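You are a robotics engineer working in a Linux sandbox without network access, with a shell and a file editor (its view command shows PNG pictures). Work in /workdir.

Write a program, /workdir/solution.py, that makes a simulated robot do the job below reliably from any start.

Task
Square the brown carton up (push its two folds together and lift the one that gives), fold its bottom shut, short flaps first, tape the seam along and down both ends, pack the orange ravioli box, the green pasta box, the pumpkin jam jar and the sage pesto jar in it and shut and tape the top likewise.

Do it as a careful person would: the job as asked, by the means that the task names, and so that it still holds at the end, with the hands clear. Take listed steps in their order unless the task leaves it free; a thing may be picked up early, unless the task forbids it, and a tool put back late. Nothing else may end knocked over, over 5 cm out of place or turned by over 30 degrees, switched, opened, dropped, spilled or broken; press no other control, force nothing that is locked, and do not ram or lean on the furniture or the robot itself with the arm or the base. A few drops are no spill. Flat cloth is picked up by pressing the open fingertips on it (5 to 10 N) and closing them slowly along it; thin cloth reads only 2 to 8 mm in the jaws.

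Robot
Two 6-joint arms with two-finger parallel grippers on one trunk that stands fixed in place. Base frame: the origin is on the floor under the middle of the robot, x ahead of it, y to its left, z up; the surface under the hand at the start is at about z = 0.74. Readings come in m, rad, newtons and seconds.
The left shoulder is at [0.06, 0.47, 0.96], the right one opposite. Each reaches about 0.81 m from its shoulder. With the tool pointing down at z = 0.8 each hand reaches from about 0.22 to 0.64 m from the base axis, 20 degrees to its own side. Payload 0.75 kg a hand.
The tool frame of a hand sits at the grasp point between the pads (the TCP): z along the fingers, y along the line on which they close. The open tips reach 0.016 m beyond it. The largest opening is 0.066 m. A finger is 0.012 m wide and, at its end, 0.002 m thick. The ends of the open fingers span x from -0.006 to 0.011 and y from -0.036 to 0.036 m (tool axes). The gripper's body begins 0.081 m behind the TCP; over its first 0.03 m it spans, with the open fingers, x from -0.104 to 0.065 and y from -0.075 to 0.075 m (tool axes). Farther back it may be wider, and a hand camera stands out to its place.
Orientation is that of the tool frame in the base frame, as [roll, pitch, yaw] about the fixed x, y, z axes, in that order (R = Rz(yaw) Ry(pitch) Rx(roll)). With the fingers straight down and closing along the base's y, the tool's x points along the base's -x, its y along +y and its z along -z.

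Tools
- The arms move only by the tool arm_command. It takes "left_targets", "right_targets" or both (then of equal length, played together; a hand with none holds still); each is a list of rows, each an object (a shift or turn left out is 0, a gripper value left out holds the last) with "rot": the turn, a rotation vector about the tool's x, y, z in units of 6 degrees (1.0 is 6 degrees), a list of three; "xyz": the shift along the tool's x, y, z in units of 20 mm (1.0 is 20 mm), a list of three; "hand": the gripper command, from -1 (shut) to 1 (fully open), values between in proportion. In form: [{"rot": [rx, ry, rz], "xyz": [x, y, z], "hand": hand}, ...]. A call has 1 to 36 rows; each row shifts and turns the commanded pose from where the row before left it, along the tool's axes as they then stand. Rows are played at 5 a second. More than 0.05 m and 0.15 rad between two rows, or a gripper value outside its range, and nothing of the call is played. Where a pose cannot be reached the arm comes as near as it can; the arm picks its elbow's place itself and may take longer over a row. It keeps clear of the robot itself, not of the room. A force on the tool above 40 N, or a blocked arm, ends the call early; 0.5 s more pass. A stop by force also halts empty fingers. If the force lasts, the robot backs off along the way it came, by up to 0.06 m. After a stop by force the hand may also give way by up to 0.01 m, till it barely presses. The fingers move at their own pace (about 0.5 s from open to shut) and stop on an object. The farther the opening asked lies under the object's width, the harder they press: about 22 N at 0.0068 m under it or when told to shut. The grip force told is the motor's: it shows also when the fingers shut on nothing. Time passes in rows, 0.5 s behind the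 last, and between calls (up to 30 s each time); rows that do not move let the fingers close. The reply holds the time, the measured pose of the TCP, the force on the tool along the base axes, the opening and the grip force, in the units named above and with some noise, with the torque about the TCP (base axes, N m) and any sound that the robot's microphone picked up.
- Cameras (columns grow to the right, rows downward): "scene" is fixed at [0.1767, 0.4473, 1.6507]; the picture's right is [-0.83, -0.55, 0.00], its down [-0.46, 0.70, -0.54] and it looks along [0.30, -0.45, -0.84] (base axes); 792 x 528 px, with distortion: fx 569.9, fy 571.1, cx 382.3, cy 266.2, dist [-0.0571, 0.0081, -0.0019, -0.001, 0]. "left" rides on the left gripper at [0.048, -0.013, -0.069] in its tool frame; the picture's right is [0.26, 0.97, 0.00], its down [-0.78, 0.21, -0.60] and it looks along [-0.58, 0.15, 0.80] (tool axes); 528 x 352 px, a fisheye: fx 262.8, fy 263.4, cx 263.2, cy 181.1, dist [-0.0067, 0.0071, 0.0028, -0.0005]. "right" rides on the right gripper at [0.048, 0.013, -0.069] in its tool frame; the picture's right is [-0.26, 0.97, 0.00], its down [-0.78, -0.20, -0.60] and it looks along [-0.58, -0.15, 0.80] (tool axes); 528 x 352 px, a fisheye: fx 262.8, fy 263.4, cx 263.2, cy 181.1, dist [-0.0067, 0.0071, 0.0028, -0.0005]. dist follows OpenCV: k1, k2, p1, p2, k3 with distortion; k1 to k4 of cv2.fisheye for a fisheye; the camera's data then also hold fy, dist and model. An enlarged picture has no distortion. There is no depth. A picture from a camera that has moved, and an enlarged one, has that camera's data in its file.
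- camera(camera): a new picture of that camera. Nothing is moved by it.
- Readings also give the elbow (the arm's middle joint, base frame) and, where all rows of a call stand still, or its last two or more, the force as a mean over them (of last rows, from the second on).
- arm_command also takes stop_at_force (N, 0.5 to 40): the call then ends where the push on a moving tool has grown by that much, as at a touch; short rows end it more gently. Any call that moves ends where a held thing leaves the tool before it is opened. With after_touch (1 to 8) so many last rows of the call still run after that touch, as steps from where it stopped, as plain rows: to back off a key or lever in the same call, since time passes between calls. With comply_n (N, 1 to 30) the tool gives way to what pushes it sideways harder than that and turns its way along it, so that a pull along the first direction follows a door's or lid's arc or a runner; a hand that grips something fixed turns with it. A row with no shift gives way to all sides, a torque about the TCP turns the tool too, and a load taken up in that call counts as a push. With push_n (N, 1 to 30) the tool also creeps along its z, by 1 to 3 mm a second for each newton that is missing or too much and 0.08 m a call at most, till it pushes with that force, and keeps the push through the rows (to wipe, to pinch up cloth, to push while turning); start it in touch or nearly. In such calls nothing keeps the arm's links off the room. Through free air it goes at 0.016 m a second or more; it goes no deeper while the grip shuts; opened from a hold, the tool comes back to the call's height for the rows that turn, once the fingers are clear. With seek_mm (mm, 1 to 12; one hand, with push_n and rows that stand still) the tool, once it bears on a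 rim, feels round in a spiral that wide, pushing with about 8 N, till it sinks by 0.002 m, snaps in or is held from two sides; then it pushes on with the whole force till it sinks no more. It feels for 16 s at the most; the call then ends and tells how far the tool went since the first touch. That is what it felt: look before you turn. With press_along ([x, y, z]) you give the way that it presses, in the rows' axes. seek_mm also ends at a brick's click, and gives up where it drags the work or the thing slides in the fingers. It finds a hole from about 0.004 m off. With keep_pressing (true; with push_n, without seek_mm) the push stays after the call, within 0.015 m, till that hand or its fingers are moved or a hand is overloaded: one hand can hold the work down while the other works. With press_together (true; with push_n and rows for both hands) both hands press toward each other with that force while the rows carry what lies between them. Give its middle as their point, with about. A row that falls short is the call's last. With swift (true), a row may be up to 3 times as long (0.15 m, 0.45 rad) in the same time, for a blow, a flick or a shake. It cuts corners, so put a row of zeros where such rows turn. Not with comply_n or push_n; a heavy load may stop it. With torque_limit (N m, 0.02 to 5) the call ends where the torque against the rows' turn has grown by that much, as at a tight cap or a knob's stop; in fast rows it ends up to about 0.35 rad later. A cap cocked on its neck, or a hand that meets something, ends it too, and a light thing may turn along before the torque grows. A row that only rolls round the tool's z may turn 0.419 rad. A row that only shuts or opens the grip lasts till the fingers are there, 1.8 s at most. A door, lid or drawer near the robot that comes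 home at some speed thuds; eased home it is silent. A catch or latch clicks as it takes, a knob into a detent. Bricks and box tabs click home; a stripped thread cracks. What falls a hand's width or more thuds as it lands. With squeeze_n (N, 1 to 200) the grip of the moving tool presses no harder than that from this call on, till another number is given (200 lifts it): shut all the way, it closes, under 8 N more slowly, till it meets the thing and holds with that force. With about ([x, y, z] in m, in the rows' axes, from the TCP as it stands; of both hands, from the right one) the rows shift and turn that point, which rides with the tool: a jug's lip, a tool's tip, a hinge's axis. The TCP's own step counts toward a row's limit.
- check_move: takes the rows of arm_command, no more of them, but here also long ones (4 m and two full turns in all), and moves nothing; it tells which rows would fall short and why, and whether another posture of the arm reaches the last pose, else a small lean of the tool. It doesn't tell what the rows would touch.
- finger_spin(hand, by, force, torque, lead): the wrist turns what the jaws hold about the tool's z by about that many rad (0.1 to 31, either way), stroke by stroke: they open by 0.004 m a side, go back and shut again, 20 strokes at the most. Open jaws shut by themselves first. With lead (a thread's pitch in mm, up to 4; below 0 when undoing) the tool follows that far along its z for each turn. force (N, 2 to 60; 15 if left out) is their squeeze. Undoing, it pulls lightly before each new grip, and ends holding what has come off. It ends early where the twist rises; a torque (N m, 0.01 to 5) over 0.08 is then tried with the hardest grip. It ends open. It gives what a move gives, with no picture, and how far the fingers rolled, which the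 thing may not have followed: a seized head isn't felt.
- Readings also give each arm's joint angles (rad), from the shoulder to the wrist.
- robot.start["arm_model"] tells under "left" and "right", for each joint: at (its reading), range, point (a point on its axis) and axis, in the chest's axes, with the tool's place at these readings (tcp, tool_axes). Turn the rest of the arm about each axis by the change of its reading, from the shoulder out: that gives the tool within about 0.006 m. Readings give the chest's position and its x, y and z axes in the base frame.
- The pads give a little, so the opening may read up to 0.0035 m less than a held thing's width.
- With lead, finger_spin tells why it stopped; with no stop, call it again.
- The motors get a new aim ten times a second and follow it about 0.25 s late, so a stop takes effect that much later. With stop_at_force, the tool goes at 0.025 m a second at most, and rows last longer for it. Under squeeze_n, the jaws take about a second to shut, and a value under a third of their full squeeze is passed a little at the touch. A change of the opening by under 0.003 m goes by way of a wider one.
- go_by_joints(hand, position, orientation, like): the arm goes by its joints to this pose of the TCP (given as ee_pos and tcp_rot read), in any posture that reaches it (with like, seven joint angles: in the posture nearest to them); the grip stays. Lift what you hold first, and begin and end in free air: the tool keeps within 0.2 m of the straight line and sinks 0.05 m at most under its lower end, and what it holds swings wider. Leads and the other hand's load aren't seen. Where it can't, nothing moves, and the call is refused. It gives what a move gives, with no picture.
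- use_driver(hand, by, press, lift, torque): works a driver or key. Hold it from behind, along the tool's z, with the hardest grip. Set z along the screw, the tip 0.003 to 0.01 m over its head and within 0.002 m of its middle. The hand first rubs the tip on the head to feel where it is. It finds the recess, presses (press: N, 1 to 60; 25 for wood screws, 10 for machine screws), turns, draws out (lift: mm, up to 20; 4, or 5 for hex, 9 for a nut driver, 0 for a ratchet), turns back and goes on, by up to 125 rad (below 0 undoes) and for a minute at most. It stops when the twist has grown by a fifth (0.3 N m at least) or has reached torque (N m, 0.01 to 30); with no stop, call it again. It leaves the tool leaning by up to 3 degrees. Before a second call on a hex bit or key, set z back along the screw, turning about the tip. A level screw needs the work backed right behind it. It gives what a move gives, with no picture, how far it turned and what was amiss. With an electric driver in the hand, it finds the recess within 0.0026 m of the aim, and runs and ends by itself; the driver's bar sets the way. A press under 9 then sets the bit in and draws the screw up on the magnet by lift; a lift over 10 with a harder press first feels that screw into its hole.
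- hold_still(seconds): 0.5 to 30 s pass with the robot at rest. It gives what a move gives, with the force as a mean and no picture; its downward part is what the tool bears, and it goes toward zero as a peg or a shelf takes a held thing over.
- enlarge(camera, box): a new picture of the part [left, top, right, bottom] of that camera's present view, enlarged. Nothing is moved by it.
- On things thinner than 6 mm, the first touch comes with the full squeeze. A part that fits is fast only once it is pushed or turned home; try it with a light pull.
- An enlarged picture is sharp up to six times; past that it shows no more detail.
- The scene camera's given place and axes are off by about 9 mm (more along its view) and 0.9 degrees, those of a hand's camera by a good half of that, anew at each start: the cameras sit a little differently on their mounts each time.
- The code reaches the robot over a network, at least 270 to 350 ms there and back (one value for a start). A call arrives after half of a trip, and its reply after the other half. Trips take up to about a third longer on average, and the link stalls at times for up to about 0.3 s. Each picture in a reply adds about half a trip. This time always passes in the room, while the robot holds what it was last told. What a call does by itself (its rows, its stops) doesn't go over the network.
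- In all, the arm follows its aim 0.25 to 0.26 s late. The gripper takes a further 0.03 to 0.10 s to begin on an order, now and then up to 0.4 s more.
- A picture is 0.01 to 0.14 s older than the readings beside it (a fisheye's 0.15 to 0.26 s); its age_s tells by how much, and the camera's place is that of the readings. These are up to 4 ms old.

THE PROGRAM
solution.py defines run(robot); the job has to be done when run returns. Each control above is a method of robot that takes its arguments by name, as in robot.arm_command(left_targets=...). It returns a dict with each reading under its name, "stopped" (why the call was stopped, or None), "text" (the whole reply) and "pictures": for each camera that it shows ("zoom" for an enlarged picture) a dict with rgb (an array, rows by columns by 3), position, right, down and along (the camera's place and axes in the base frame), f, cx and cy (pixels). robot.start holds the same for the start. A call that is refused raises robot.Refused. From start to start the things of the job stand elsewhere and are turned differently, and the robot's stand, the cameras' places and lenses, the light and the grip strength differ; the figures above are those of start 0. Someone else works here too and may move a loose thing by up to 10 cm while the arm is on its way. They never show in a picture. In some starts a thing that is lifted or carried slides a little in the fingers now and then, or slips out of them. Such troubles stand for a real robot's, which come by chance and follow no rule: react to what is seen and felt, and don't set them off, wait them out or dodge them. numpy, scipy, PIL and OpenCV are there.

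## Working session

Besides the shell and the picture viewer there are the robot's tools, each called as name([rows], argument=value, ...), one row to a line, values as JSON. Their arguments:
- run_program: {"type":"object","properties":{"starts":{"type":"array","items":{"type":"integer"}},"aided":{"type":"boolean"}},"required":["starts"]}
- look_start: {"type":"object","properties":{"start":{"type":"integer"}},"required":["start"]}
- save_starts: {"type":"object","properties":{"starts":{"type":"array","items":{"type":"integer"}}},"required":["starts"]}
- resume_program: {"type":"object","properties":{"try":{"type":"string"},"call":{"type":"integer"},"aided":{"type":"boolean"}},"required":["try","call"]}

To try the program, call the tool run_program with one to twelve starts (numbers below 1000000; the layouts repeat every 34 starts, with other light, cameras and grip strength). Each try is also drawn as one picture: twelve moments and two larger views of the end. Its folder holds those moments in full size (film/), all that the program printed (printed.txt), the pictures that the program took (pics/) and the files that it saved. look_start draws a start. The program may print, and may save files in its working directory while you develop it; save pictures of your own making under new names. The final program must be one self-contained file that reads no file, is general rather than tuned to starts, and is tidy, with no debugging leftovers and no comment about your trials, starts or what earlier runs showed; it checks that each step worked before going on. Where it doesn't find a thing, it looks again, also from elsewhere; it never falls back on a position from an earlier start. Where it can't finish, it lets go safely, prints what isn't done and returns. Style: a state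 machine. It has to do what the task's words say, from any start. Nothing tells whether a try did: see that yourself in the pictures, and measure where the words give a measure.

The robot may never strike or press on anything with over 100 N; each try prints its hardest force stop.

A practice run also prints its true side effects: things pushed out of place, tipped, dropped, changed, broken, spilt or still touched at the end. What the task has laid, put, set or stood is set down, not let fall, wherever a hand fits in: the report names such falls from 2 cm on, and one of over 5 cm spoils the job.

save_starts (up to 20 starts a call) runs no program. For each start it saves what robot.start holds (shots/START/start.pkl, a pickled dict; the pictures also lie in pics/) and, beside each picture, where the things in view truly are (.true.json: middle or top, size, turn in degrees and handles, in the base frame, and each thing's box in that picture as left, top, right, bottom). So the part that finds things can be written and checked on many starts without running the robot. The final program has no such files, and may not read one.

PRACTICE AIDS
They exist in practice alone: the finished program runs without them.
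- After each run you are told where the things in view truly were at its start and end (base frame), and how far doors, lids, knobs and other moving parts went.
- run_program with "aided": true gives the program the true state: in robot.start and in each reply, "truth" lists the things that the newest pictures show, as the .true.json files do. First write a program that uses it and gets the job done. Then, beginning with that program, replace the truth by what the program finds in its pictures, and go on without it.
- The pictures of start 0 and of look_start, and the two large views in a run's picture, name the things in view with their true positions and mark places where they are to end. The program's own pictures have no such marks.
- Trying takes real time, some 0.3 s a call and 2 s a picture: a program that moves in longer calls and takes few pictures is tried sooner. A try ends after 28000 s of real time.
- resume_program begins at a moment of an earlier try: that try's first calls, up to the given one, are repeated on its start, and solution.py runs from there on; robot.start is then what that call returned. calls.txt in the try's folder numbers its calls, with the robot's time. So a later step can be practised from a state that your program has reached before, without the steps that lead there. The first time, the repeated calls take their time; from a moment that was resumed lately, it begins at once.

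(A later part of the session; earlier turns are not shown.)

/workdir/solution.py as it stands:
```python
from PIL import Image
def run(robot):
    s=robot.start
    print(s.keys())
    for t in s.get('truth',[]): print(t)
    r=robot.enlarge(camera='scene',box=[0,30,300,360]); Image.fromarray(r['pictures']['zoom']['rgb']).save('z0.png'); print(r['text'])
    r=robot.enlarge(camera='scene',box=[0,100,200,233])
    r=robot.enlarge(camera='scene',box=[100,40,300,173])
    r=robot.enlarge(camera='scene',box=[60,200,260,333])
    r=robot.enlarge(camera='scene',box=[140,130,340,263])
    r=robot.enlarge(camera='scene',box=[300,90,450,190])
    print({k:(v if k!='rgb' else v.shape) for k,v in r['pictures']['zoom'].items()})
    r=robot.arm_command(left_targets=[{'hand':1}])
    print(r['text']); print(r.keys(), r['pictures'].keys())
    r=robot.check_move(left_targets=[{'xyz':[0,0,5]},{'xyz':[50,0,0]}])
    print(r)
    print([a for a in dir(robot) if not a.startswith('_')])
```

View /workdir/tmp/a.png

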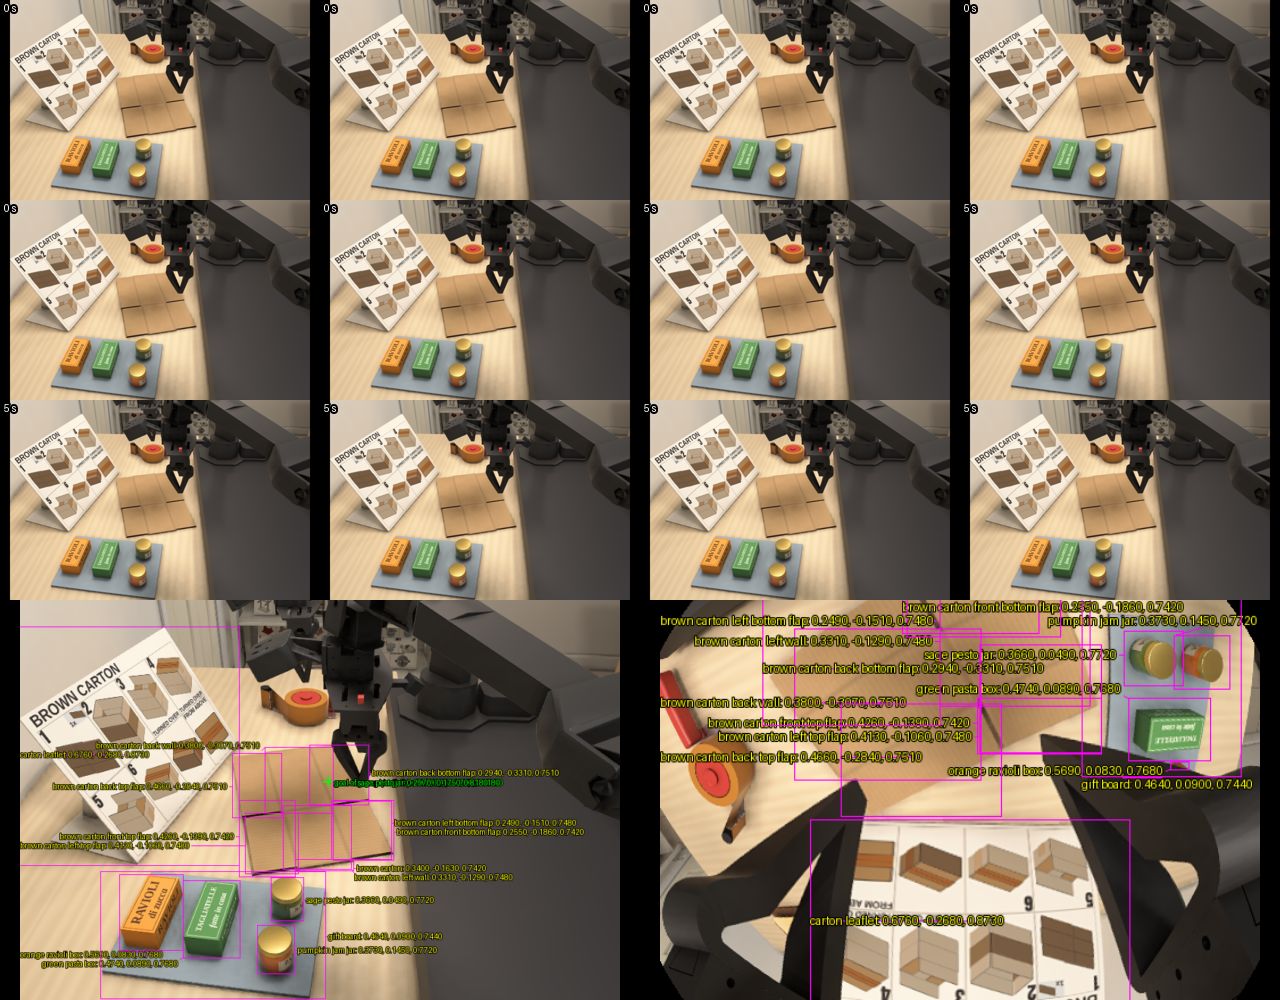

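```bash
cd /workdir; mkdir -p dev; cat > dev/lib0.py <<'E'
import time, pickle, json
import numpy as np, cv2
from scipy.spatial.transform import Rotation as Rot
np.set_printoptions(precision=4, suppress=True, linewidth=160)
A=np.array
X,Y,Z=np.eye(3)
def unit(v): v=A(v,float); return v/np.linalg.norm(v)
def rot(axis,deg): return Rot.from_rotvec(unit(axis)*np.radians(deg)).as_matrix()
def rvec(R): return Rot.from_matrix(R).as_rotvec()
def rmat(v): return Rot.from_rotvec(v).as_matrix()
def tool(z,x):
    z=unit(z); x=unit(A(x,float)-z*(z@A(x,float))); return np.c_[x,np.cross(z,x),z]
def down(yaw=0): return rot(Z,yaw)@np.diag([-1.,1,-1])
SIDES=('left','right')
class Bot:
    def __init__(s,robot):
        s.r=robot; s.last=robot.start; s.cmd={}; s.grip={}; s.n=0; s.log=[]
        for h in SIDES: s.sync(h); s.grip[h]=None
        try:
            st=RESUME
            for h in SIDES: s.cmd[h]=(A(st[h][0]),rmat(st[h][1]))
        except NameError: pass
    def pose(s,h): return A(s.last[h+'_ee_pos']),Rot.from_euler('xyz',s.last[h+'_tcp_rot']).as_matrix()
    def sync(s,h): s.cmd[h]=s.pose(h)
    def call(s,name,**k):
        r=getattr(s.r,name)(**k); s.n+=1
        if 'left_ee_pos' in r: s.last=r
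        if 'truth' in r: s.truth={t['name']:t for t in r['truth']}
        s.log.append((s.n,name,k,{a:b for a,b in r.items() if a not in('pictures',)},{h:s.cmd[h] for h in SIDES}))
        return r
    def save(s): pickle.dump(s.log,open('log.pkl','wb'))
    def play(s,paths,**k):
        n=max(len(p) for p in paths.values()); r=None
        for i in range(0,n,36):
            kw=dict(k)
            for h,path in paths.items():
                path=list(path)+[path[-1]]*(n-len(path)); rows=[]
                p,R=s.cmd[h]
                for q,Q,g in path[i:i+36]:
                    row={'xyz':(R.T@(q-p)/0.02).tolist(),'rot':(rvec(R.T@Q)/np.radians(6)).tolist()}
                    if g is not None: row['hand']=float(g)
                    rows.append(row); p,R=q,Q
                kw[h+'_targets']=rows; s.cmd[h]=(p,R)
            r=s.call('arm_command',**kw)
            if r['stopped']:
                print('  STOP',s.n,r['stopped'])
                for h in paths: s.sync(h)
                break
        return r
    def line(s,h,*way,step=0.03,turn=0.12,g=None,n=None):
        p,R=s.cmd[h]; out=[]
        for q,Q in way:
            q=p if q is None else A(q,float); Q=R if Q is None else Q
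            w=rvec(R.T@Q); m=n or max(1,int(np.ceil(max(np.linalg.norm(q-p)/step,np.linalg.norm(w)/turn))))
            out+=[(p+(q-p)*i/m,R@rmat(w*i/m),g) for i in range(1,m+1)]; p,R=q,Q
        return out
    def go(s,h,p=None,R=None,g=None,step=0.03,turn=0.12,n=None,**k):
        return s.play({h:s.line(h,(p,R),step=step,turn=turn,g=g,n=n)},**k)
    def go2(s,l,r,step=0.03,turn=0.12,gl=None,gr=None,**k):
        n=max(len(s.line('left',l,step=step,turn=turn)),len(s.line('right',r,step=step,turn=turn)))
        return s.play({'left':s.line('left',l,n=n,g=gl),'right':s.line('right',r,n=n,g=gr)},**k)
    def rel(s,h,d,**k): return s.go(h,s.cmd[h][0]+A(d),None,**k)
    def hand(s,h,g,n=3,**k): return s.play({h:[(*s.cmd[h],g)]*n},**k)
    def show(s,tag='',hs=SIDES):
        for h in hs:
            p,R=s.pose(h); c,C=s.cmd[h]
            print(f'[{s.n}] {tag} {h[0]} p',p,'err',((p-c)*1000).round(1),np.degrees(rvec(R@C.T)).round(1),'F',s.last[h+'_force'],'w',s.last[h+'_grip_width'],s.last[h+'_grasp_force'])
    def state(s): print('STATE',s.n,'RESUME=',{h:(s.cmd[h][0].round(5).tolist(),rvec(s.cmd[h][1]).round(5).tolist()) for h in SIDES})
    def pic(s,c): return s.call('camera',camera=c)['pictures'][c]
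    def zoom(s,c,box): return s.call('enlarge',camera=c,box=[float(b) for b in box])['pictures']['zoom']
    def zoom_at(s,p,size,cam=None):
        c=cam or SCENE; u=project(c,p)[0]; d=(A(p)-c['position'])@c['along']; hh=size/2*c['f']/d; w=hh*1.5
        w=min(w,396); hh=min(hh,264); u=[np.clip(u[0],w,792-w),np.clip(u[1],hh,528-hh)]
        return s.zoom('scene',[u[0]-w,u[1]-hh,u[0]+w,u[1]+hh])
def project(c,P):
    P=np.atleast_2d(A(P,float))-A(c['position']); x=P@A(c['right']); y=P@A(c['down']); z=P@A(c['along'])
    fy=c.get('fy',c['f']); m=c.get('model')
    if m=='fisheye':
        r=np.hypot(x,y)+1e-12; t=np.arctan2(r,z); k=c['dist']; t2=t*t
        d=t*(1+t2*(k[0]+t2*(k[1]+t2*(k[2]+t2*k[3]))))/r; x,y=x*d,y*d
    else:
        x,y=x/z,y/z
        if m=='radial':
            k1,k2,p1,p2,k3=c['dist']; r2=x*x+y*y; d=1+r2*(k1+r2*(k2+r2*k3))
            x,y=x*d+2*p1*x*y+p2*(r2+2*x*x),y*d+p1*(r2+2*y*y)+2*p2*x*y
    return np.c_[c['f']*x+c['cx'],fy*y+c['cy']]
def rays(c,uv):
    uv=np.atleast_2d(A(uv,float)); K=A([[c['f'],0,c['cx']],[0,c.get('fy',c['f']),c['cy']],[0,0,1]]); m=c.get('model')
    if m=='fisheye': n=cv2.fisheye.undistortPoints(uv[:,None],K,A(c['dist'],float))[:,0]
    else: n=cv2.undistortPoints(uv[:,None],K,A(c['dist'],float) if m=='radial' else None)[:,0]
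    d=n[:,:1]*A(c['right'])+n[:,1:]*A(c['down'])+A(c['along']); return d/np.linalg.norm(d,axis=1)[:,None]
def on_plane(c,uv,z):
    d=rays(c,uv); o=A(c['position']); return o+d*((z-o[2])/d[:,2])[:,None]
def run(robot):
    global SCENE
    b=Bot(robot)
    SCENE=robot.start['pictures'].get('scene') or b.pic('scene')
    b.truth={t['name']:t for t in robot.start.get('truth',[])}
    try: main(b)
    finally: b.state(); b.save()
E
cat > mk <<'E'
#!/bin/bash
cd /workdir; cat dev/lib0.py "$@" > solution.py; python3 -m py_compile solution.py
E
chmod +x mk
cat > dev/mont.py <<'E'
import sys,glob
from PIL import Image,ImageDraw
# mont.py run cols width patterns...
run=sorted(glob.glob(f'/workdir/runs/{sys.argv[1]}*'))[-1] if sys.argv[1]!='.' else sorted(glob.glob('/workdir/runs/*'))[-1]
cols=int(sys.argv[2]); w=int(sys.argv[3]); fs=[]
for p in sys.argv[4:]: fs+=sorted(glob.glob(f'{run}/pics/{p}*.png') or glob.glob(f'{run}/{p}*.png'))
h=w*2//3; W=Image.new('RGB',(cols*w,h*((len(fs)+cols-1)//cols)))
for j,f in enumerate(fs):
    im=Image.open(f).convert('RGB'); k=min(w/im.width,h/im.height); im=im.resize((int(im.width*k),int(im.height*k)),Image.LANCZOS)
    ImageDraw.Draw(im).text((2,2),f.split('/')[-1][:-4],fill=(0,255,0),font_size=14); W.paste(im,((j%cols)*w,(j//cols)*h))
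W.save('/workdir/tmp/a.png'); print(run,len(fs))
E
cat > dev/e1.py <<'E'
def main(b):
    b.show('start')
    for i in range(3): b.hand('right',1,n=1); b.show('zero',['right'])
    g=A([0.424,-0.495,0.769])
    b.go('right',[0.36,-0.48,0.95],down(0)); b.show('above',['right'])
    for i in range(2): b.hand('right',1,n=1); b.show('zero',['right'])
    b.pic('right'); print(b.truth.get('red tape gun'))
    # camera straight over the gun
    for tilt,p in ((36,[0.47,-0.49,0.93]),(36,[0.55,-0.49,0.86]),(0,[0.46,-0.49,0.85]),(0,[0.30,-0.51,0.84])):
        b.go('right',p,rot(Y,tilt)@down(0)); b.show('v',['right']); b.pic('right')
    b.go('right',[0.42,-0.45,0.95],down(0))
    b.go('right',[0.45,-0.40,0.84],down(-90)); b.show('v',['right']); b.pic('right')
    b.go('right',[0.45,-0.45,0.9],down(0))
    b.go('right',[0.45,-0.56,0.85],down(90)); b.show('v',['right']); b.pic('right')
    b.zoom_at(g,0.3)
E
./mk dev/e1.py
```

```text
(no output)
```

run_program(starts=[33], aided=true)

```text
start 33: the program ran to its end; ended at 34 s after 22 calls; force stops 1, the hardest at 40 N; side effects: none; picture: runs/004_start33/film.png
truly, at the start (base frame, m): brown carton middle [0.421, -0.151, 0.742], turned -102.0 degrees; orange ravioli box middle [0.557, 0.245, 0.768], turned -48.0 degrees; brown carton inside top [0.377, -0.142, 0.818], turned -102.0 degrees; green pasta box middle [0.487, 0.182, 0.768], turned -48.0 degrees; pumpkin jam jar middle [0.377, 0.147, 0.772], turned -48.0 degrees; sage pesto jar middle [0.441, 0.076, 0.772], turned -48.0 degrees; brown carton left wall middle [0.428, -0.117, 0.748], turned to 2.0 degrees (shut 90.0, open 0.0); brown carton front bottom flap middle [0.334, -0.133, 0.742], turned to 0.0 degrees (shut 90.0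, open 0.0); brown carton left bottom flap middle [0.345, -0.1, 0.748], turned to 0.0 degrees (shut 90.0, open 0.0); brown carton back wall middle [0.391, -0.298, 0.751], turned to 178.0 degrees (shut 90.0, open 0.0); brown carton back bottom flap middle [0.304, -0.28, 0.751], turned to 0.0 degrees (shut 90.0, open 0.0); brown carton front top flap middle [0.508, -0.169, 0.742], turned to 0.0 degrees (shut 90.0, open 0.0); brown carton left top flap middle [0.511, -0.134, 0.748], turned to 0.0 degrees (shut 90.0, open 0.0); brown carton back top flap middle [0.478, -0.316, 0.751], turned to 0.0 degrees (shut 90.0, open 0.0); gift board middle [0.479, 0.175, 0.744], turned -48.0 degrees; red tape gun middle [0.424, -0.495, 0.769], turned 12.0 degrees
truly, at the end (base frame, m): brown carton middle [0.421, -0.151, 0.742], turned -102.0 degrees; orange ravioli box middle [0.557, 0.245, 0.768], turned -48.0 degrees; brown carton inside top [0.377, -0.142, 0.818], turned -102.0 degrees; green pasta box middle [0.487, 0.182, 0.768], turned -48.0 degrees; pumpkin jam jar middle [0.377, 0.147, 0.772], turned -48.0 degrees; sage pesto jar middle [0.441, 0.076, 0.772], turned -48.0 degrees; red tape gun middle [0.424, -0.495, 0.769], turned 12.0 degrees; brown carton right wall middle [0.384, -0.332, 0.744], turned to 2.0 degrees (shut 90.0, open 0.0); brown carton back top flap middle [0.478, -0.316, 0.751], turned to 0.0 degrees (shut 90.0, open 0.0); brown carton back wall middle [0.391, -0.298, 0.751], turned to 178.0 degrees (shut 90.0, open 0.0); brown carton back bottom flap middle [0.304, -0.28, 0.751], turned to 0.0 degrees (shut 90.0, open 0.0); gift board middle [0.479, 0.175, 0.744], turned -48.0 degrees; brown carton left bottom flap middle [0.345, -0.1, 0.748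], turned to 0.0 degrees (shut 90.0, open 0.0); brown carton left wall middle [0.428, -0.117, 0.748], turned to 2.0 degrees (shut 90.0, open 0.0); brown carton front bottom flap middle [0.334, -0.133, 0.742], turned to 0.0 degrees (shut 90.0, open 0.0); brown carton front top flap middle [0.508, -0.169, 0.742], turned to 0.0 degrees (shut 90.0, open 0.0)
truly, parts that move: brown carton left wall turns from 90 (shut) to 0 (open) degrees: 2 at the start, 2 to 2 on the way, 2 at the end; brown carton front bottom flap turns from 90 (shut) to 0 (open) degrees: 0 at the start, 0 to 0 on the way, 0 at the end; brown carton left bottom flap turns from 90 (shut) to 0 (open) degrees: 0 at the start, 0 to 0 on the way, 0 at the end; brown carton back wall turns from 90 (shut) to 0 (open) degrees: 178 at the start, 178 to 178 on the way, 178 at the end; brown carton back bottom flap turns from 90 (shut) to 0 (open) degrees: 0 at the start, 0 to 0 on the way, 0 at the end; brown carton front top flap turns from 90 (shut) to 0 (open) degrees: 0 at the start, 0 to 0 on the way, 0 at the end; brown carton left top flap turns from 90 (shut) to 0 (open) degrees: 0 at the start, 0 to 0 on the way, 0 at the end; brown carton back top flap turns from 90 (shut) to 0 (open) degrees: 0 at the start, 0 to 0 on the way, 0 at the end
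[0] start l p [0.3285 0.1334 1.0469] err [0. 0. 0.] [0. 0. 0.] F [0.0, -0.3, 0.6] w 0.066 0.1
[0] start r p [ 0.3785 -0.1764  0.9767] err [0. 0. 0.] [0. 0. 0.] F [-1.0, -0.1, -0.3] w 0.0659 0.1
[1] zero r p [ 0.3782 -0.1767  0.9768] err [-0.3 -0.3  0.1] [-0.1  0.1  0. ] F [-2.5, -3.8, -2.7] w 0.0659 0.1
[2] zero r p [ 0.3782 -0.1766  0.9769] err [-0.3 -0.2  0.2] [-0.1  0.1  0. ] F [-3.5, -2.2, -1.9] w 0.0659 0.1
[3] zero r p [ 0.3783 -0.1766  0.977 ] err [-0.2 -0.2  0.3] [-0.1  0.1  0. ] F [-2.6, -1.6, -1.2] w 0.0659 0.0
[4] above r p [ 0.3603 -0.478   0.9452] err [ 0.3  2.  -4.8] [ 0.7  1.1 -0. ] F [10.3, -0.4, -0.4] w 0.0659 0.0
[5] zero r p [ 0.36   -0.4793  0.9451] err [ 0.   0.7 -4.9] [ 0.7  1.  -0.1] F [9.0, -0.2, -0.3] w 0.0659 0.0
[6] zero r p [ 0.3599 -0.4793  0.9451] err [-0.1  0.7 -4.9] [ 0.7  1.  -0.1] F [9.6, 0.4, -0.6] w 0.0659 0.1
{'name': 'red tape gun', 'centre': [0.424, -0.495, 0.769], 'size': [0.307, 0.125, 0.058], 'yaw': 12.0, 'tilt': 0, 'foot_top_z': [0.74, 0.798], 'handles': [[0.335, -0.531, 0.769]]}
[8] v r p [ 0.4683 -0.4877  0.9311] err [-1.7  2.3  1.1] [ 0.6 -0.6 -0.2] F [-13.2, 1.8, -1.0] w 0.0659 0.1
  STOP 10 stopped in row 4 (right hand): the force on the tool passed its limit at 40 N (the readings are from after the stop); the commanded pose is now the measured one
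[10] v r p [ 0.5544 -0.4899  0.8495] err [0. 0. 0.] [0. 0. 0.] F [-10.6, 1.0, -6.7] w 0.0659 0.0
[12] v r p [ 0.4632 -0.4892  0.857 ] err [3.2 0.8 7. ] [0.  0.4 0.3] F [10.1, -0.2, -2.8] w 0.0659 0.1
[14] v r p [ 0.3018 -0.5083  0.8483] err [1.8 1.7 8.3] [ 0.3 -0.4 -0. ] F [7.8, -0.1, -3.0] w 0.0659 0.0
[17] v r p [ 0.4485 -0.4015  0.8566] err [-1.5 -1.5 16.6] [-0.1 -1.1  0.5] F [-5.9, -1.0, 1.7] w 0.0659 0.0
[20] v r p [ 0.4505 -0.5578  0.8675] err [ 0.5  2.2 17.5] [ 0.  -1.6  0.1] F [-2.0, 1.4, 2.9] w 0.0659 0.1
STATE 22 RESUME= {'left': ([0.3285, 0.1334, 1.0469], [0.00086, -3.13453, -0.01973]), 'right': ([0.45, -0.56, 0.85], [-2.22144, 2.22144, 0.0])}
```

```bash
cd /workdir; python3 dev/mont.py . 3 660 '0[01][1-9]_right' '010_right' '020_right' '0*zoom' 
```

```text
/workdir/runs/004_start33 6
```

View /workdir/tmp/a.png

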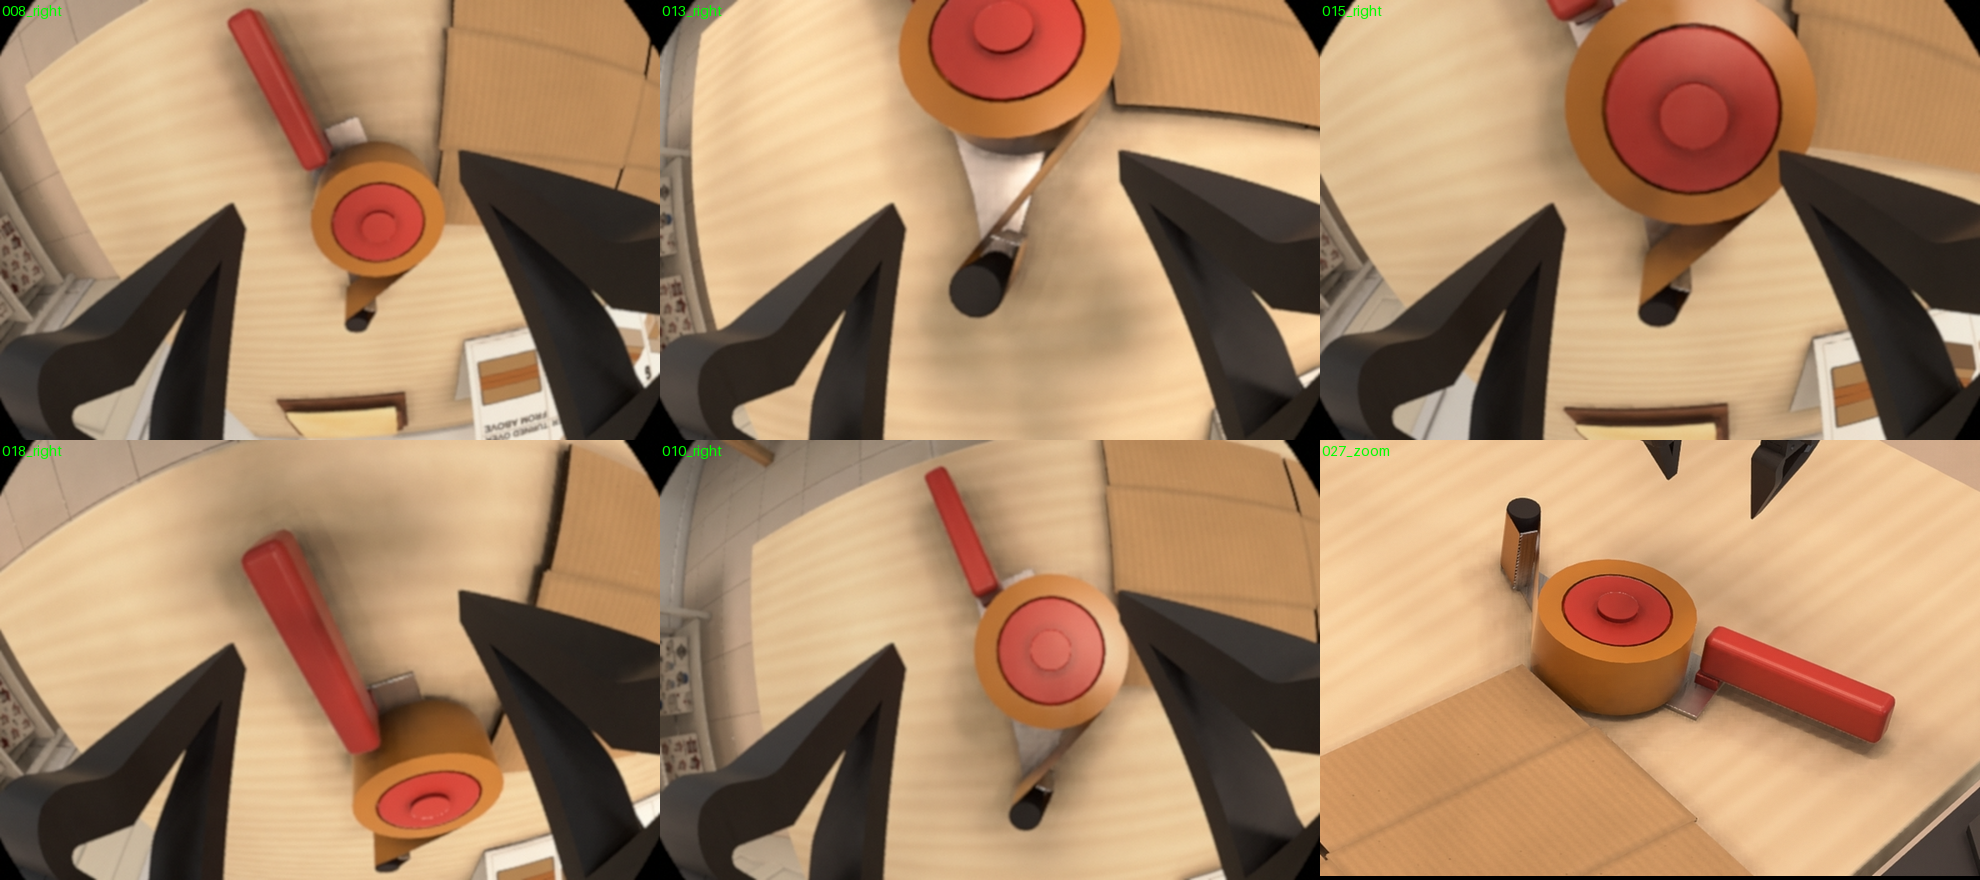

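```bash
cd /workdir; cat >> dev/lib0.py <<'E'
SH={'left':A([0.06,0.47,0.96]),'right':A([0.06,-0.47,0.96])}
def reach(h,p,R): return np.linalg.norm(A(p)-0.1997*R[:,2]-SH[h])
def servo(b,h,p,R=None,it=2,g=None,**k):
    p=A(p,float); b.go(h,p,R,g=g,**k)
    for i in range(it):
        e=p-b.pose(h)[0]
        if np.linalg.norm(e)<0.002: break
        b.rel(h,e,n=2)
def walls(b,tag='',c='scene'):
    if c: b.pic(c)
    t=b.truth; s=''
    for n,x in t.items():
        if 'now' in x: s+=f" {''.join(w[0] for w in n.split()[2:])}={x['now']:.0f}"
    x=t.get('brown carton')
    print(f'[{b.n}] {tag}:',s,'|',x and (x['centre'],x['yaw'],x['tilt']))
E
cat > dev/e2.py <<'E'
def main(b):
    t=b.truth['brown carton']; c=A(t['centre']); c[2]=0.74; u=rot(Z,t['yaw']+90)@X; v=np.cross(Z,u)
    TL=40
    RL=tool(-Z*np.cos(np.radians(TL))-v*np.sin(np.radians(TL)),v); RR=tool(-Z*np.cos(np.radians(TL))+v*np.sin(np.radians(TL)),-v)
    tip=lambda p,R: p-0.016*R[:,2]
    pl=c+v*0.135; pr=c-v*0.28
    print(reach('left',tip(pl,RL),RL),reach('right',tip(pr,RR),RR))
    b.go2((tip(pl+Z*0.15,RL),RL),(tip(pr+Z*0.15,RR),RR),gl=0.2,gr=0.2); b.show('hi')
    b.go2((tip(pl+Z*0.04,RL),RL),(tip(pr+Z*0.04,RR),RR)); b.show('lo')
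    b.pic('left'); b.pic('right')
    for i in range(7):
        b.go2((b.cmd['left'][0]-Z*0.008,None),(b.cmd['right'][0]-Z*0.008,None),n=2); b.show('dn')
    b.zoom_at(c-v*0.07,0.45)
E
./mk dev/e2.py
```

```text
(no output)
```

run_program(starts=[2], aided=true)

```text
start 2: the program ran to its end; ended at 15 s after 12 calls; force stops 1, the hardest at 40 N; side effects: pc gun is still touched; pc ravioli is still touched; picture: runs/005_start2/film.png
truly, at the start (base frame, m): brown carton middle [0.475, -0.11, 0.742], turned -90.0 degrees; orange ravioli box middle [0.513, 0.098, 0.768], turned -179.0 degrees; brown carton inside top [0.43, -0.11, 0.818], turned -90.0 degrees; green pasta box middle [0.511, 0.193, 0.768], turned -179.0 degrees; pumpkin jam jar middle [0.557, 0.299, 0.772], turned -179.0 degrees; sage pesto jar middle [0.461, 0.297, 0.772], turned -179.0 degrees; brown carton left bottom flap middle [0.39, -0.075, 0.748], turned to 0.0 degrees (shut 90.0, open 0.0); brown carton front bottom flap middle [0.386, -0.11, 0.742], turned to 0.0 degrees (shut 90.0, open 0.0); brown carton back bottom flap middle [0.386, -0.26, 0.751], turned to 0.0 degrees (shut 90.0, open 0.0); brown carton left wall middle [0.475, -0.075, 0.748], turned to 2.0 degrees (shut 90.0, open 0.0); gift board middle [0.511, 0.203, 0.744], turned -179.0 degrees; brown carton right bottom flap middle [0.39, -0.295, 0.744], turned to -0.0 degrees (shut 90.0, open 0.0); brown carton back wall middle [0.475, -0.26, 0.751], turned to 178.0 degrees (shut 90.0, open 0.0); brown carton right wall middle [0.475, -0.295, 0.744], turned to 2.0 degrees (shut 90.0, open 0.0); brown carton left top flap middle [0.56, -0.075, 0.748], turned to 0.0 degrees (shut 90.0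, open 0.0); brown carton front top flap middle [0.564, -0.11, 0.742], turned to 0.0 degrees (shut 90.0, open 0.0)
truly, at the end (base frame, m): brown carton middle [0.475, -0.11, 0.742], turned -90.0 degrees; orange ravioli box middle [0.517, 0.094, 0.768], turned -178.0 degrees; brown carton inside top [0.43, -0.11, 0.818], turned -90.0 degrees; green pasta box middle [0.511, 0.193, 0.768], turned -179.0 degrees; pumpkin jam jar middle [0.557, 0.299, 0.772], turned -179.0 degrees; sage pesto jar middle [0.461, 0.297, 0.772], turned -179.0 degrees; brown carton right wall middle [0.475, -0.295, 0.744], turned to 2.0 degrees (shut 90.0, open 0.0); brown carton left wall middle [0.475, -0.075, 0.748], turned to 2.0 degrees (shut 90.0, open 0.0); red tape gun middle [0.503, -0.49, 0.772], turned -1.0 degrees; brown carton right top flap middle [0.56, -0.295, 0.744], turned to -0.0 degrees (shut 90.0, open 0.0); brown carton left top flap middle [0.56, -0.075, 0.748], turned to 0.0 degrees (shut 90.0, open 0.0); brown carton back wall middle [0.475, -0.26, 0.751], turned to 178.0 degrees (shut 90.0, open 0.0); brown carton left bottom flap middle [0.39, -0.075, 0.748], turned to 0.0 degrees (shut 90.0, open 0.0); brown carton right bottom flap middle [0.39, -0.295, 0.744], turned to -0.0 degrees (shut 90.0, open 0.0); brown carton back top flap middle [0.564, -0.26, 0.751], turned to 0.0 degrees (shut 90.0, open 0.0); brown carton front top flap middle [0.564, -0.11, 0.742], turned to 0.0 degrees (shut 90.0, open 0.0)
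truly, parts that move: brown carton left bottom flap turns from 90 (shut) to 0 (open) degrees: 0 at the start, 0 to 0 on the way, 0 at the end; brown carton front bottom flap turns from 90 (shut) to 0 (open) degrees: 0 at the start, 0 to 0 on the way, 0 at the end; brown carton back bottom flap turns from 90 (shut) to 0 (open) degrees: 0 at the start, 0 to 0 on the way, 0 at the end; brown carton left wall turns from 90 (shut) to 0 (open) degrees: 2 at the start, 2 to 2 on the way, 2 at the end; brown carton right bottom flap turns from 90 (shut) to 0 (open) degrees: -0 at the start, -0 to -0 on the way, -0 at the end; brown carton back wall turns from 90 (shut) to 0 (open) degrees: 178 at the start, 178 to 178 on the way, 178 at the end; brown carton right wall turns from 90 (shut) to 0 (open) degrees: 2 at the start, 2 to 2 on the way, 2 at the end; brown carton left top flap turns from 90 (shut) to 0 (open) degrees: 0 at the start, 0 to 0 on the way, 0 at the end
0.5187242795533191 0.4226864771990727
[1] hi l p [0.4737 0.0372 0.9044] err [-1.3  1.9  2.1] [ 0.4 -0.   0.2] F [-11.3, 7.8, 0.0] w 0.0401 0.2
[1] hi r p [ 0.4716 -0.3987  0.9028] err [-3.4  1.6  0.5] [ 0.4  0.2 -0.1] F [-9.5, 1.5, 0.5] w 0.0402 0.1
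[2] lo l p [0.4772 0.0328 0.8   ] err [ 2.2 -2.5  7.7] [-0.1 -0.6 -0.3] F [1.7, -1.1, 3.4] w 0.0401 0.0
[2] lo r p [ 0.4773 -0.3991  0.7985] err [2.3 1.2 6.2] [ 0.8 -0.2  0.1] F [0.1, -0.2, 3.3] w 0.0402 0.0
[5] dn l p [0.4768 0.033  0.7909] err [ 1.8 -2.3  6.6] [-0.1 -0.4 -0.3] F [0.5, 0.0, 3.7] w 0.0401 0.1
[5] dn r p [ 0.477  -0.3987  0.7899] err [2.  1.6 5.6] [ 0.7 -0.2 -0. ] F [-0.6, 0.4, 4.3] w 0.0402 0.0
[6] dn l p [0.4762 0.0335 0.7817] err [ 1.2 -1.8  5.4] [ 0.  -0.3 -0.3] F [-1.2, 1.9, 3.0] w 0.0401 0.0
[6] dn r p [ 0.4764 -0.3975  0.7815] err [1.4 2.8 5.2] [ 0.9 -0.1  0.1] F [-4.8, -0.3, 5.9] w 0.0402 0.1
[7] dn l p [0.4753 0.0339 0.7746] err [ 0.3 -1.4  6.3] [ 0.  -0.2 -0.3] F [-6.5, 5.5, 5.7] w 0.0398 0.1
[7] dn r p [ 0.4764 -0.393   0.7774] err [1.4 7.3 9.1] [ 1.2 -0.7  0.8] F [-4.8, 2.6, 8.9] w 0.0397 0.0
[8] dn l p [0.4765 0.0323 0.7739] err [ 1.5 -3.  13.6] [-0.5 -0.8 -0.4] F [-7.7, 5.0, 10.9] w 0.0399 0.2
[8] dn r p [ 0.4772 -0.3922  0.7725] err [ 2.2  8.1 12.2] [ 1.3 -1.3  1.1] F [-9.0, 1.8, 15.7] w 0.0394 0.1
[9] dn l p [0.4781 0.0314 0.7734] err [ 3.1 -3.9 21.1] [-0.9 -1.  -0.3] F [-12.5, 10.0, 17.6] w 0.0398 0.1
[9] dn r p [ 0.4792 -0.3912  0.7705] err [ 4.2  9.1 18.2] [ 1.5 -2.1  1.3] F [-12.9, 2.6, 22.3] w 0.0395 0.0
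[10] dn l p [0.4804 0.0299 0.7739] err [ 5.4 -5.4 29.6] [-1.5 -1.   0.5] F [-13.8, 10.9, 23.4] w 0.0402 0.2
[10] dn r p [ 0.4826 -0.3911  0.7695] err [ 7.6  9.2 25.2] [ 1.5 -2.8  1.2] F [-14.4, 1.6, 30.0] w 0.0398 0.0
  STOP 11 stopped in row 1 (right hand): the force on the tool passed its limit at 40 N (the readings are from after the stop); the commanded pose is now the measured one
[11] dn l p [0.4839 0.0274 0.7756] err [0. 0. 0.] [0. 0. 0.] F [-4.5, 3.4, 5.1] w 0.0402 0.1
[11] dn r p [ 0.4881 -0.3912  0.7695] err [0. 0. 0.] [0. 0. 0.] F [-5.2, 0.4, 3.8] w 0.0401 0.7
STATE 12 RESUME= {'left': ([0.4839, 0.0274, 0.7756], [1.7723, 1.79847, -0.66254]), 'right': ([0.4881, -0.3912, 0.7695], [-1.8168, 1.73752, 0.62248])}
```

```bash
cd /workdir; python3 dev/mont.py . 3 600 '00[1-9]_right' '00[1-9]_left' '0*zoom' 
```

```text
/workdir/runs/005_start2 3
```

View /workdir/tmp/a.png

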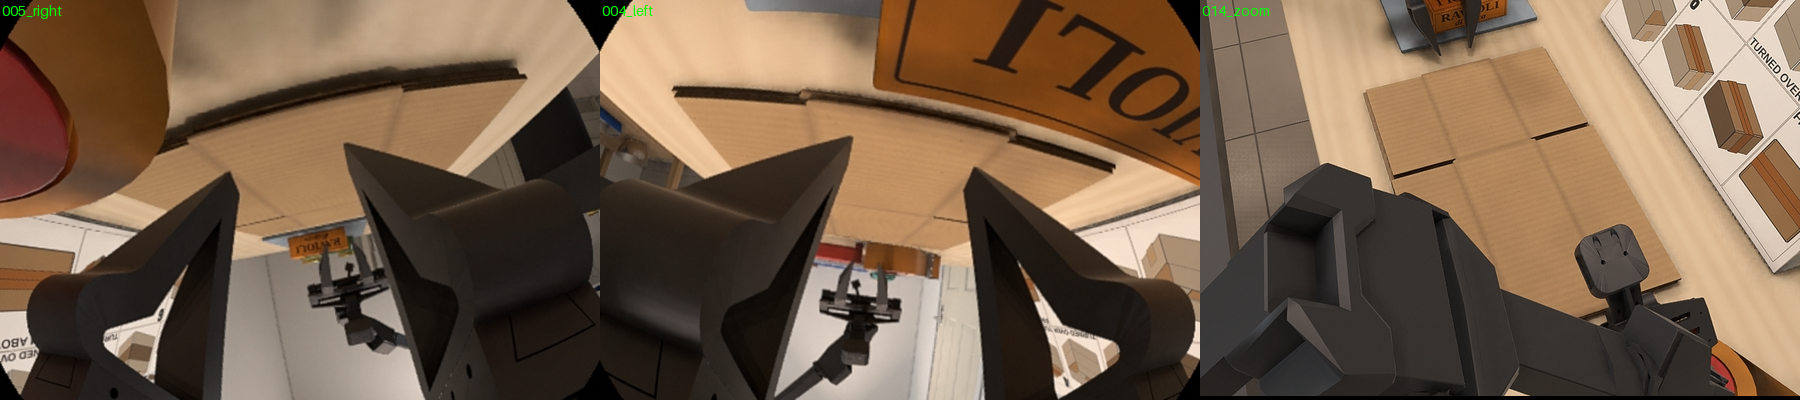

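```bash
cd /workdir; cat > dev/e3.py <<'E'
def main(b):
    cam=A(SCENE['position']); p=A([0.42,-0.33,1.0]); d=unit(p-cam); print(cam,d)
    z=unit(-Z-d*(d@-Z)); s=np.cross(z,d)
    b.go('left',[0.3,0.3,1.05])
    for x,g in ((s,1),(d,1),(d,-1)):
        R=tool(z,x if (x@X)<0 else -x)
        b.go('right',p,R,g=g); b.show('',['right'])
        q,Q=b.pose('right'); c=b.zoom_at(q-Q[:,2]*0.11,0.3)
        im=c['rgb'].copy()
        ax=Q[:,0] if x is s else Q[:,1]
        for i in range(-6,7):
            for j in range(-12,2):
                u=project(c,q+ax*i*0.02+Q[:,2]*j*0.02)[0]
                cv2.circle(im,(int(u[0]),int(u[1])),2 if i and j else 3,(255,0,0) if i>0 else (0,255,0) if i else (0,0,255),-1)
        cv2.imwrite(f'g{b.n}.png',im[:,::-1 if 0 else 1,::-1])
E
./mk dev/e3.py
```

```text
(no output)
```

run_program(starts=[2])

```text
start 2: the program ran to its end; ended at 11 s after 7 calls; force stops 0; side effects: none; picture: runs/006_start2/film.png
truly, at the start (base frame, m): brown carton middle [0.475, -0.11, 0.742], turned -90.0 degrees; orange ravioli box middle [0.513, 0.098, 0.768], turned -179.0 degrees; brown carton inside top [0.43, -0.11, 0.818], turned -90.0 degrees; green pasta box middle [0.511, 0.193, 0.768], turned -179.0 degrees; pumpkin jam jar middle [0.557, 0.299, 0.772], turned -179.0 degrees; sage pesto jar middle [0.461, 0.297, 0.772], turned -179.0 degrees; brown carton left bottom flap middle [0.39, -0.075, 0.748], turned to 0.0 degrees (shut 90.0, open 0.0); brown carton front bottom flap middle [0.386, -0.11, 0.742], turned to 0.0 degrees (shut 90.0, open 0.0); brown carton back bottom flap middle [0.386, -0.26, 0.751], turned to 0.0 degrees (shut 90.0, open 0.0); brown carton left wall middle [0.475, -0.075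, 0.748], turned to 2.0 degrees (shut 90.0, open 0.0); gift board middle [0.511, 0.203, 0.744], turned -179.0 degrees; brown carton right bottom flap middle [0.39, -0.295, 0.744], turned to -0.0 degrees (shut 90.0, open 0.0); brown carton back wall middle [0.475, -0.26, 0.751], turned to 178.0 degrees (shut 90.0, open 0.0); brown carton right wall middle [0.475, -0.295, 0.744], turned to 2.0 degrees (shut 90.0, open 0.0); brown carton left top flap middle [0.56, -0.075, 0.748], turned to 0.0 degrees (shut 90.0, open 0.0); brown carton front top flap middle [0.564, -0.11, 0.742], turned to 0.0 degrees (shut 90.0, open 0.0)
truly, at the end (base frame, m): brown carton middle [0.475, -0.11, 0.742], turned -90.0 degrees; orange ravioli box middle [0.513, 0.098, 0.768], turned -179.0 degrees; brown carton inside top [0.43, -0.11, 0.818], turned -90.0 degrees; green pasta box middle [0.511, 0.193, 0.768], turned -179.0 degrees; pumpkin jam jar middle [0.557, 0.299, 0.772], turned -179.0 degrees; sage pesto jar middle [0.461, 0.297, 0.772], turned -179.0 degrees; brown carton right bottom flap middle [0.39, -0.295, 0.744], turned to -0.0 degrees (shut 90.0, open 0.0); brown carton back bottom flap middle [0.386, -0.26, 0.751], turned to 0.0 degrees (shut 90.0, open 0.0); brown carton right wall middle [0.475, -0.295, 0.744], turned to 2.0 degrees (shut 90.0, open 0.0); brown carton back wall middle [0.475, -0.26, 0.751], turned to 178.0 degrees (shut 90.0, open 0.0); brown carton right top flap middle [0.56, -0.295, 0.744], turned to -0.0 degrees (shut 90.0, open 0.0); red tape gun middle [0.495, -0.49, 0.769], turned 0.0 degrees; brown carton back top flap middle [0.564, -0.26, 0.751], turned to 0.0 degrees (shut 90.0, open 0.0); brown carton front bottom flap middle [0.386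, -0.11, 0.742], turned to 0.0 degrees (shut 90.0, open 0.0); brown carton left bottom flap middle [0.39, -0.075, 0.748], turned to 0.0 degrees (shut 90.0, open 0.0); brown carton left wall middle [0.475, -0.075, 0.748], turned to 2.0 degrees (shut 90.0, open 0.0)
truly, parts that move: brown carton left bottom flap turns from 90 (shut) to 0 (open) degrees: 0 at the start, 0 to 0 on the way, 0 at the end; brown carton front bottom flap turns from 90 (shut) to 0 (open) degrees: 0 at the start, 0 to 0 on the way, 0 at the end; brown carton back bottom flap turns from 90 (shut) to 0 (open) degrees: 0 at the start, 0 to 0 on the way, 0 at the end; brown carton left wall turns from 90 (shut) to 0 (open) degrees: 2 at the start, 2 to 2 on the way, 2 at the end; brown carton right bottom flap turns from 90 (shut) to 0 (open) degrees: -0 at the start, -0 to -0 on the way, -0 at the end; brown carton back wall turns from 90 (shut) to 0 (open) degrees: 178 at the start, 178 to 178 on the way, 178 at the end; brown carton right wall turns from 90 (shut) to 0 (open) degrees: 2 at the start, 2 to 2 on the way, 2 at the end; brown carton left top flap turns from 90 (shut) to 0 (open) degrees: 0 at the start, 0 to 0 on the way, 0 at the end
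[ 0.2833 -0.6554  1.4772] [ 0.2303  0.5482 -0.804 ]
[2]  r p [ 0.417  -0.3282  1.0036] err [-3.   1.8  3.6] [ 1.3 -0.1  0.1] F [-11.8, -8.2, -3.0] w 0.0661 0.0
[4]  r p [ 0.4194 -0.3298  1.002 ] err [-0.6  0.2  2. ] [ 0.8 -0.2 -0.1] F [-12.0, -7.8, -1.8] w 0.0661 0.1
[6]  r p [ 0.4197 -0.3298  1.002 ] err [-0.3  0.2  2. ] [ 0.8 -0.1 -0.1] F [-5.9, -2.6, -0.3] w 0.0002 23.0
STATE 7 RESUME= {'left': ([0.3, 0.3, 1.05], [0.00088, -3.13257, -0.01032]), 'right': ([0.42, -0.33, 1.0], [1.26504, -1.90357, 0.6378])}
```

```bash
cd /workdir; python3 dev/mont.py . 2 900 'g' 
```

```text
/workdir/runs/006_start2 3
```

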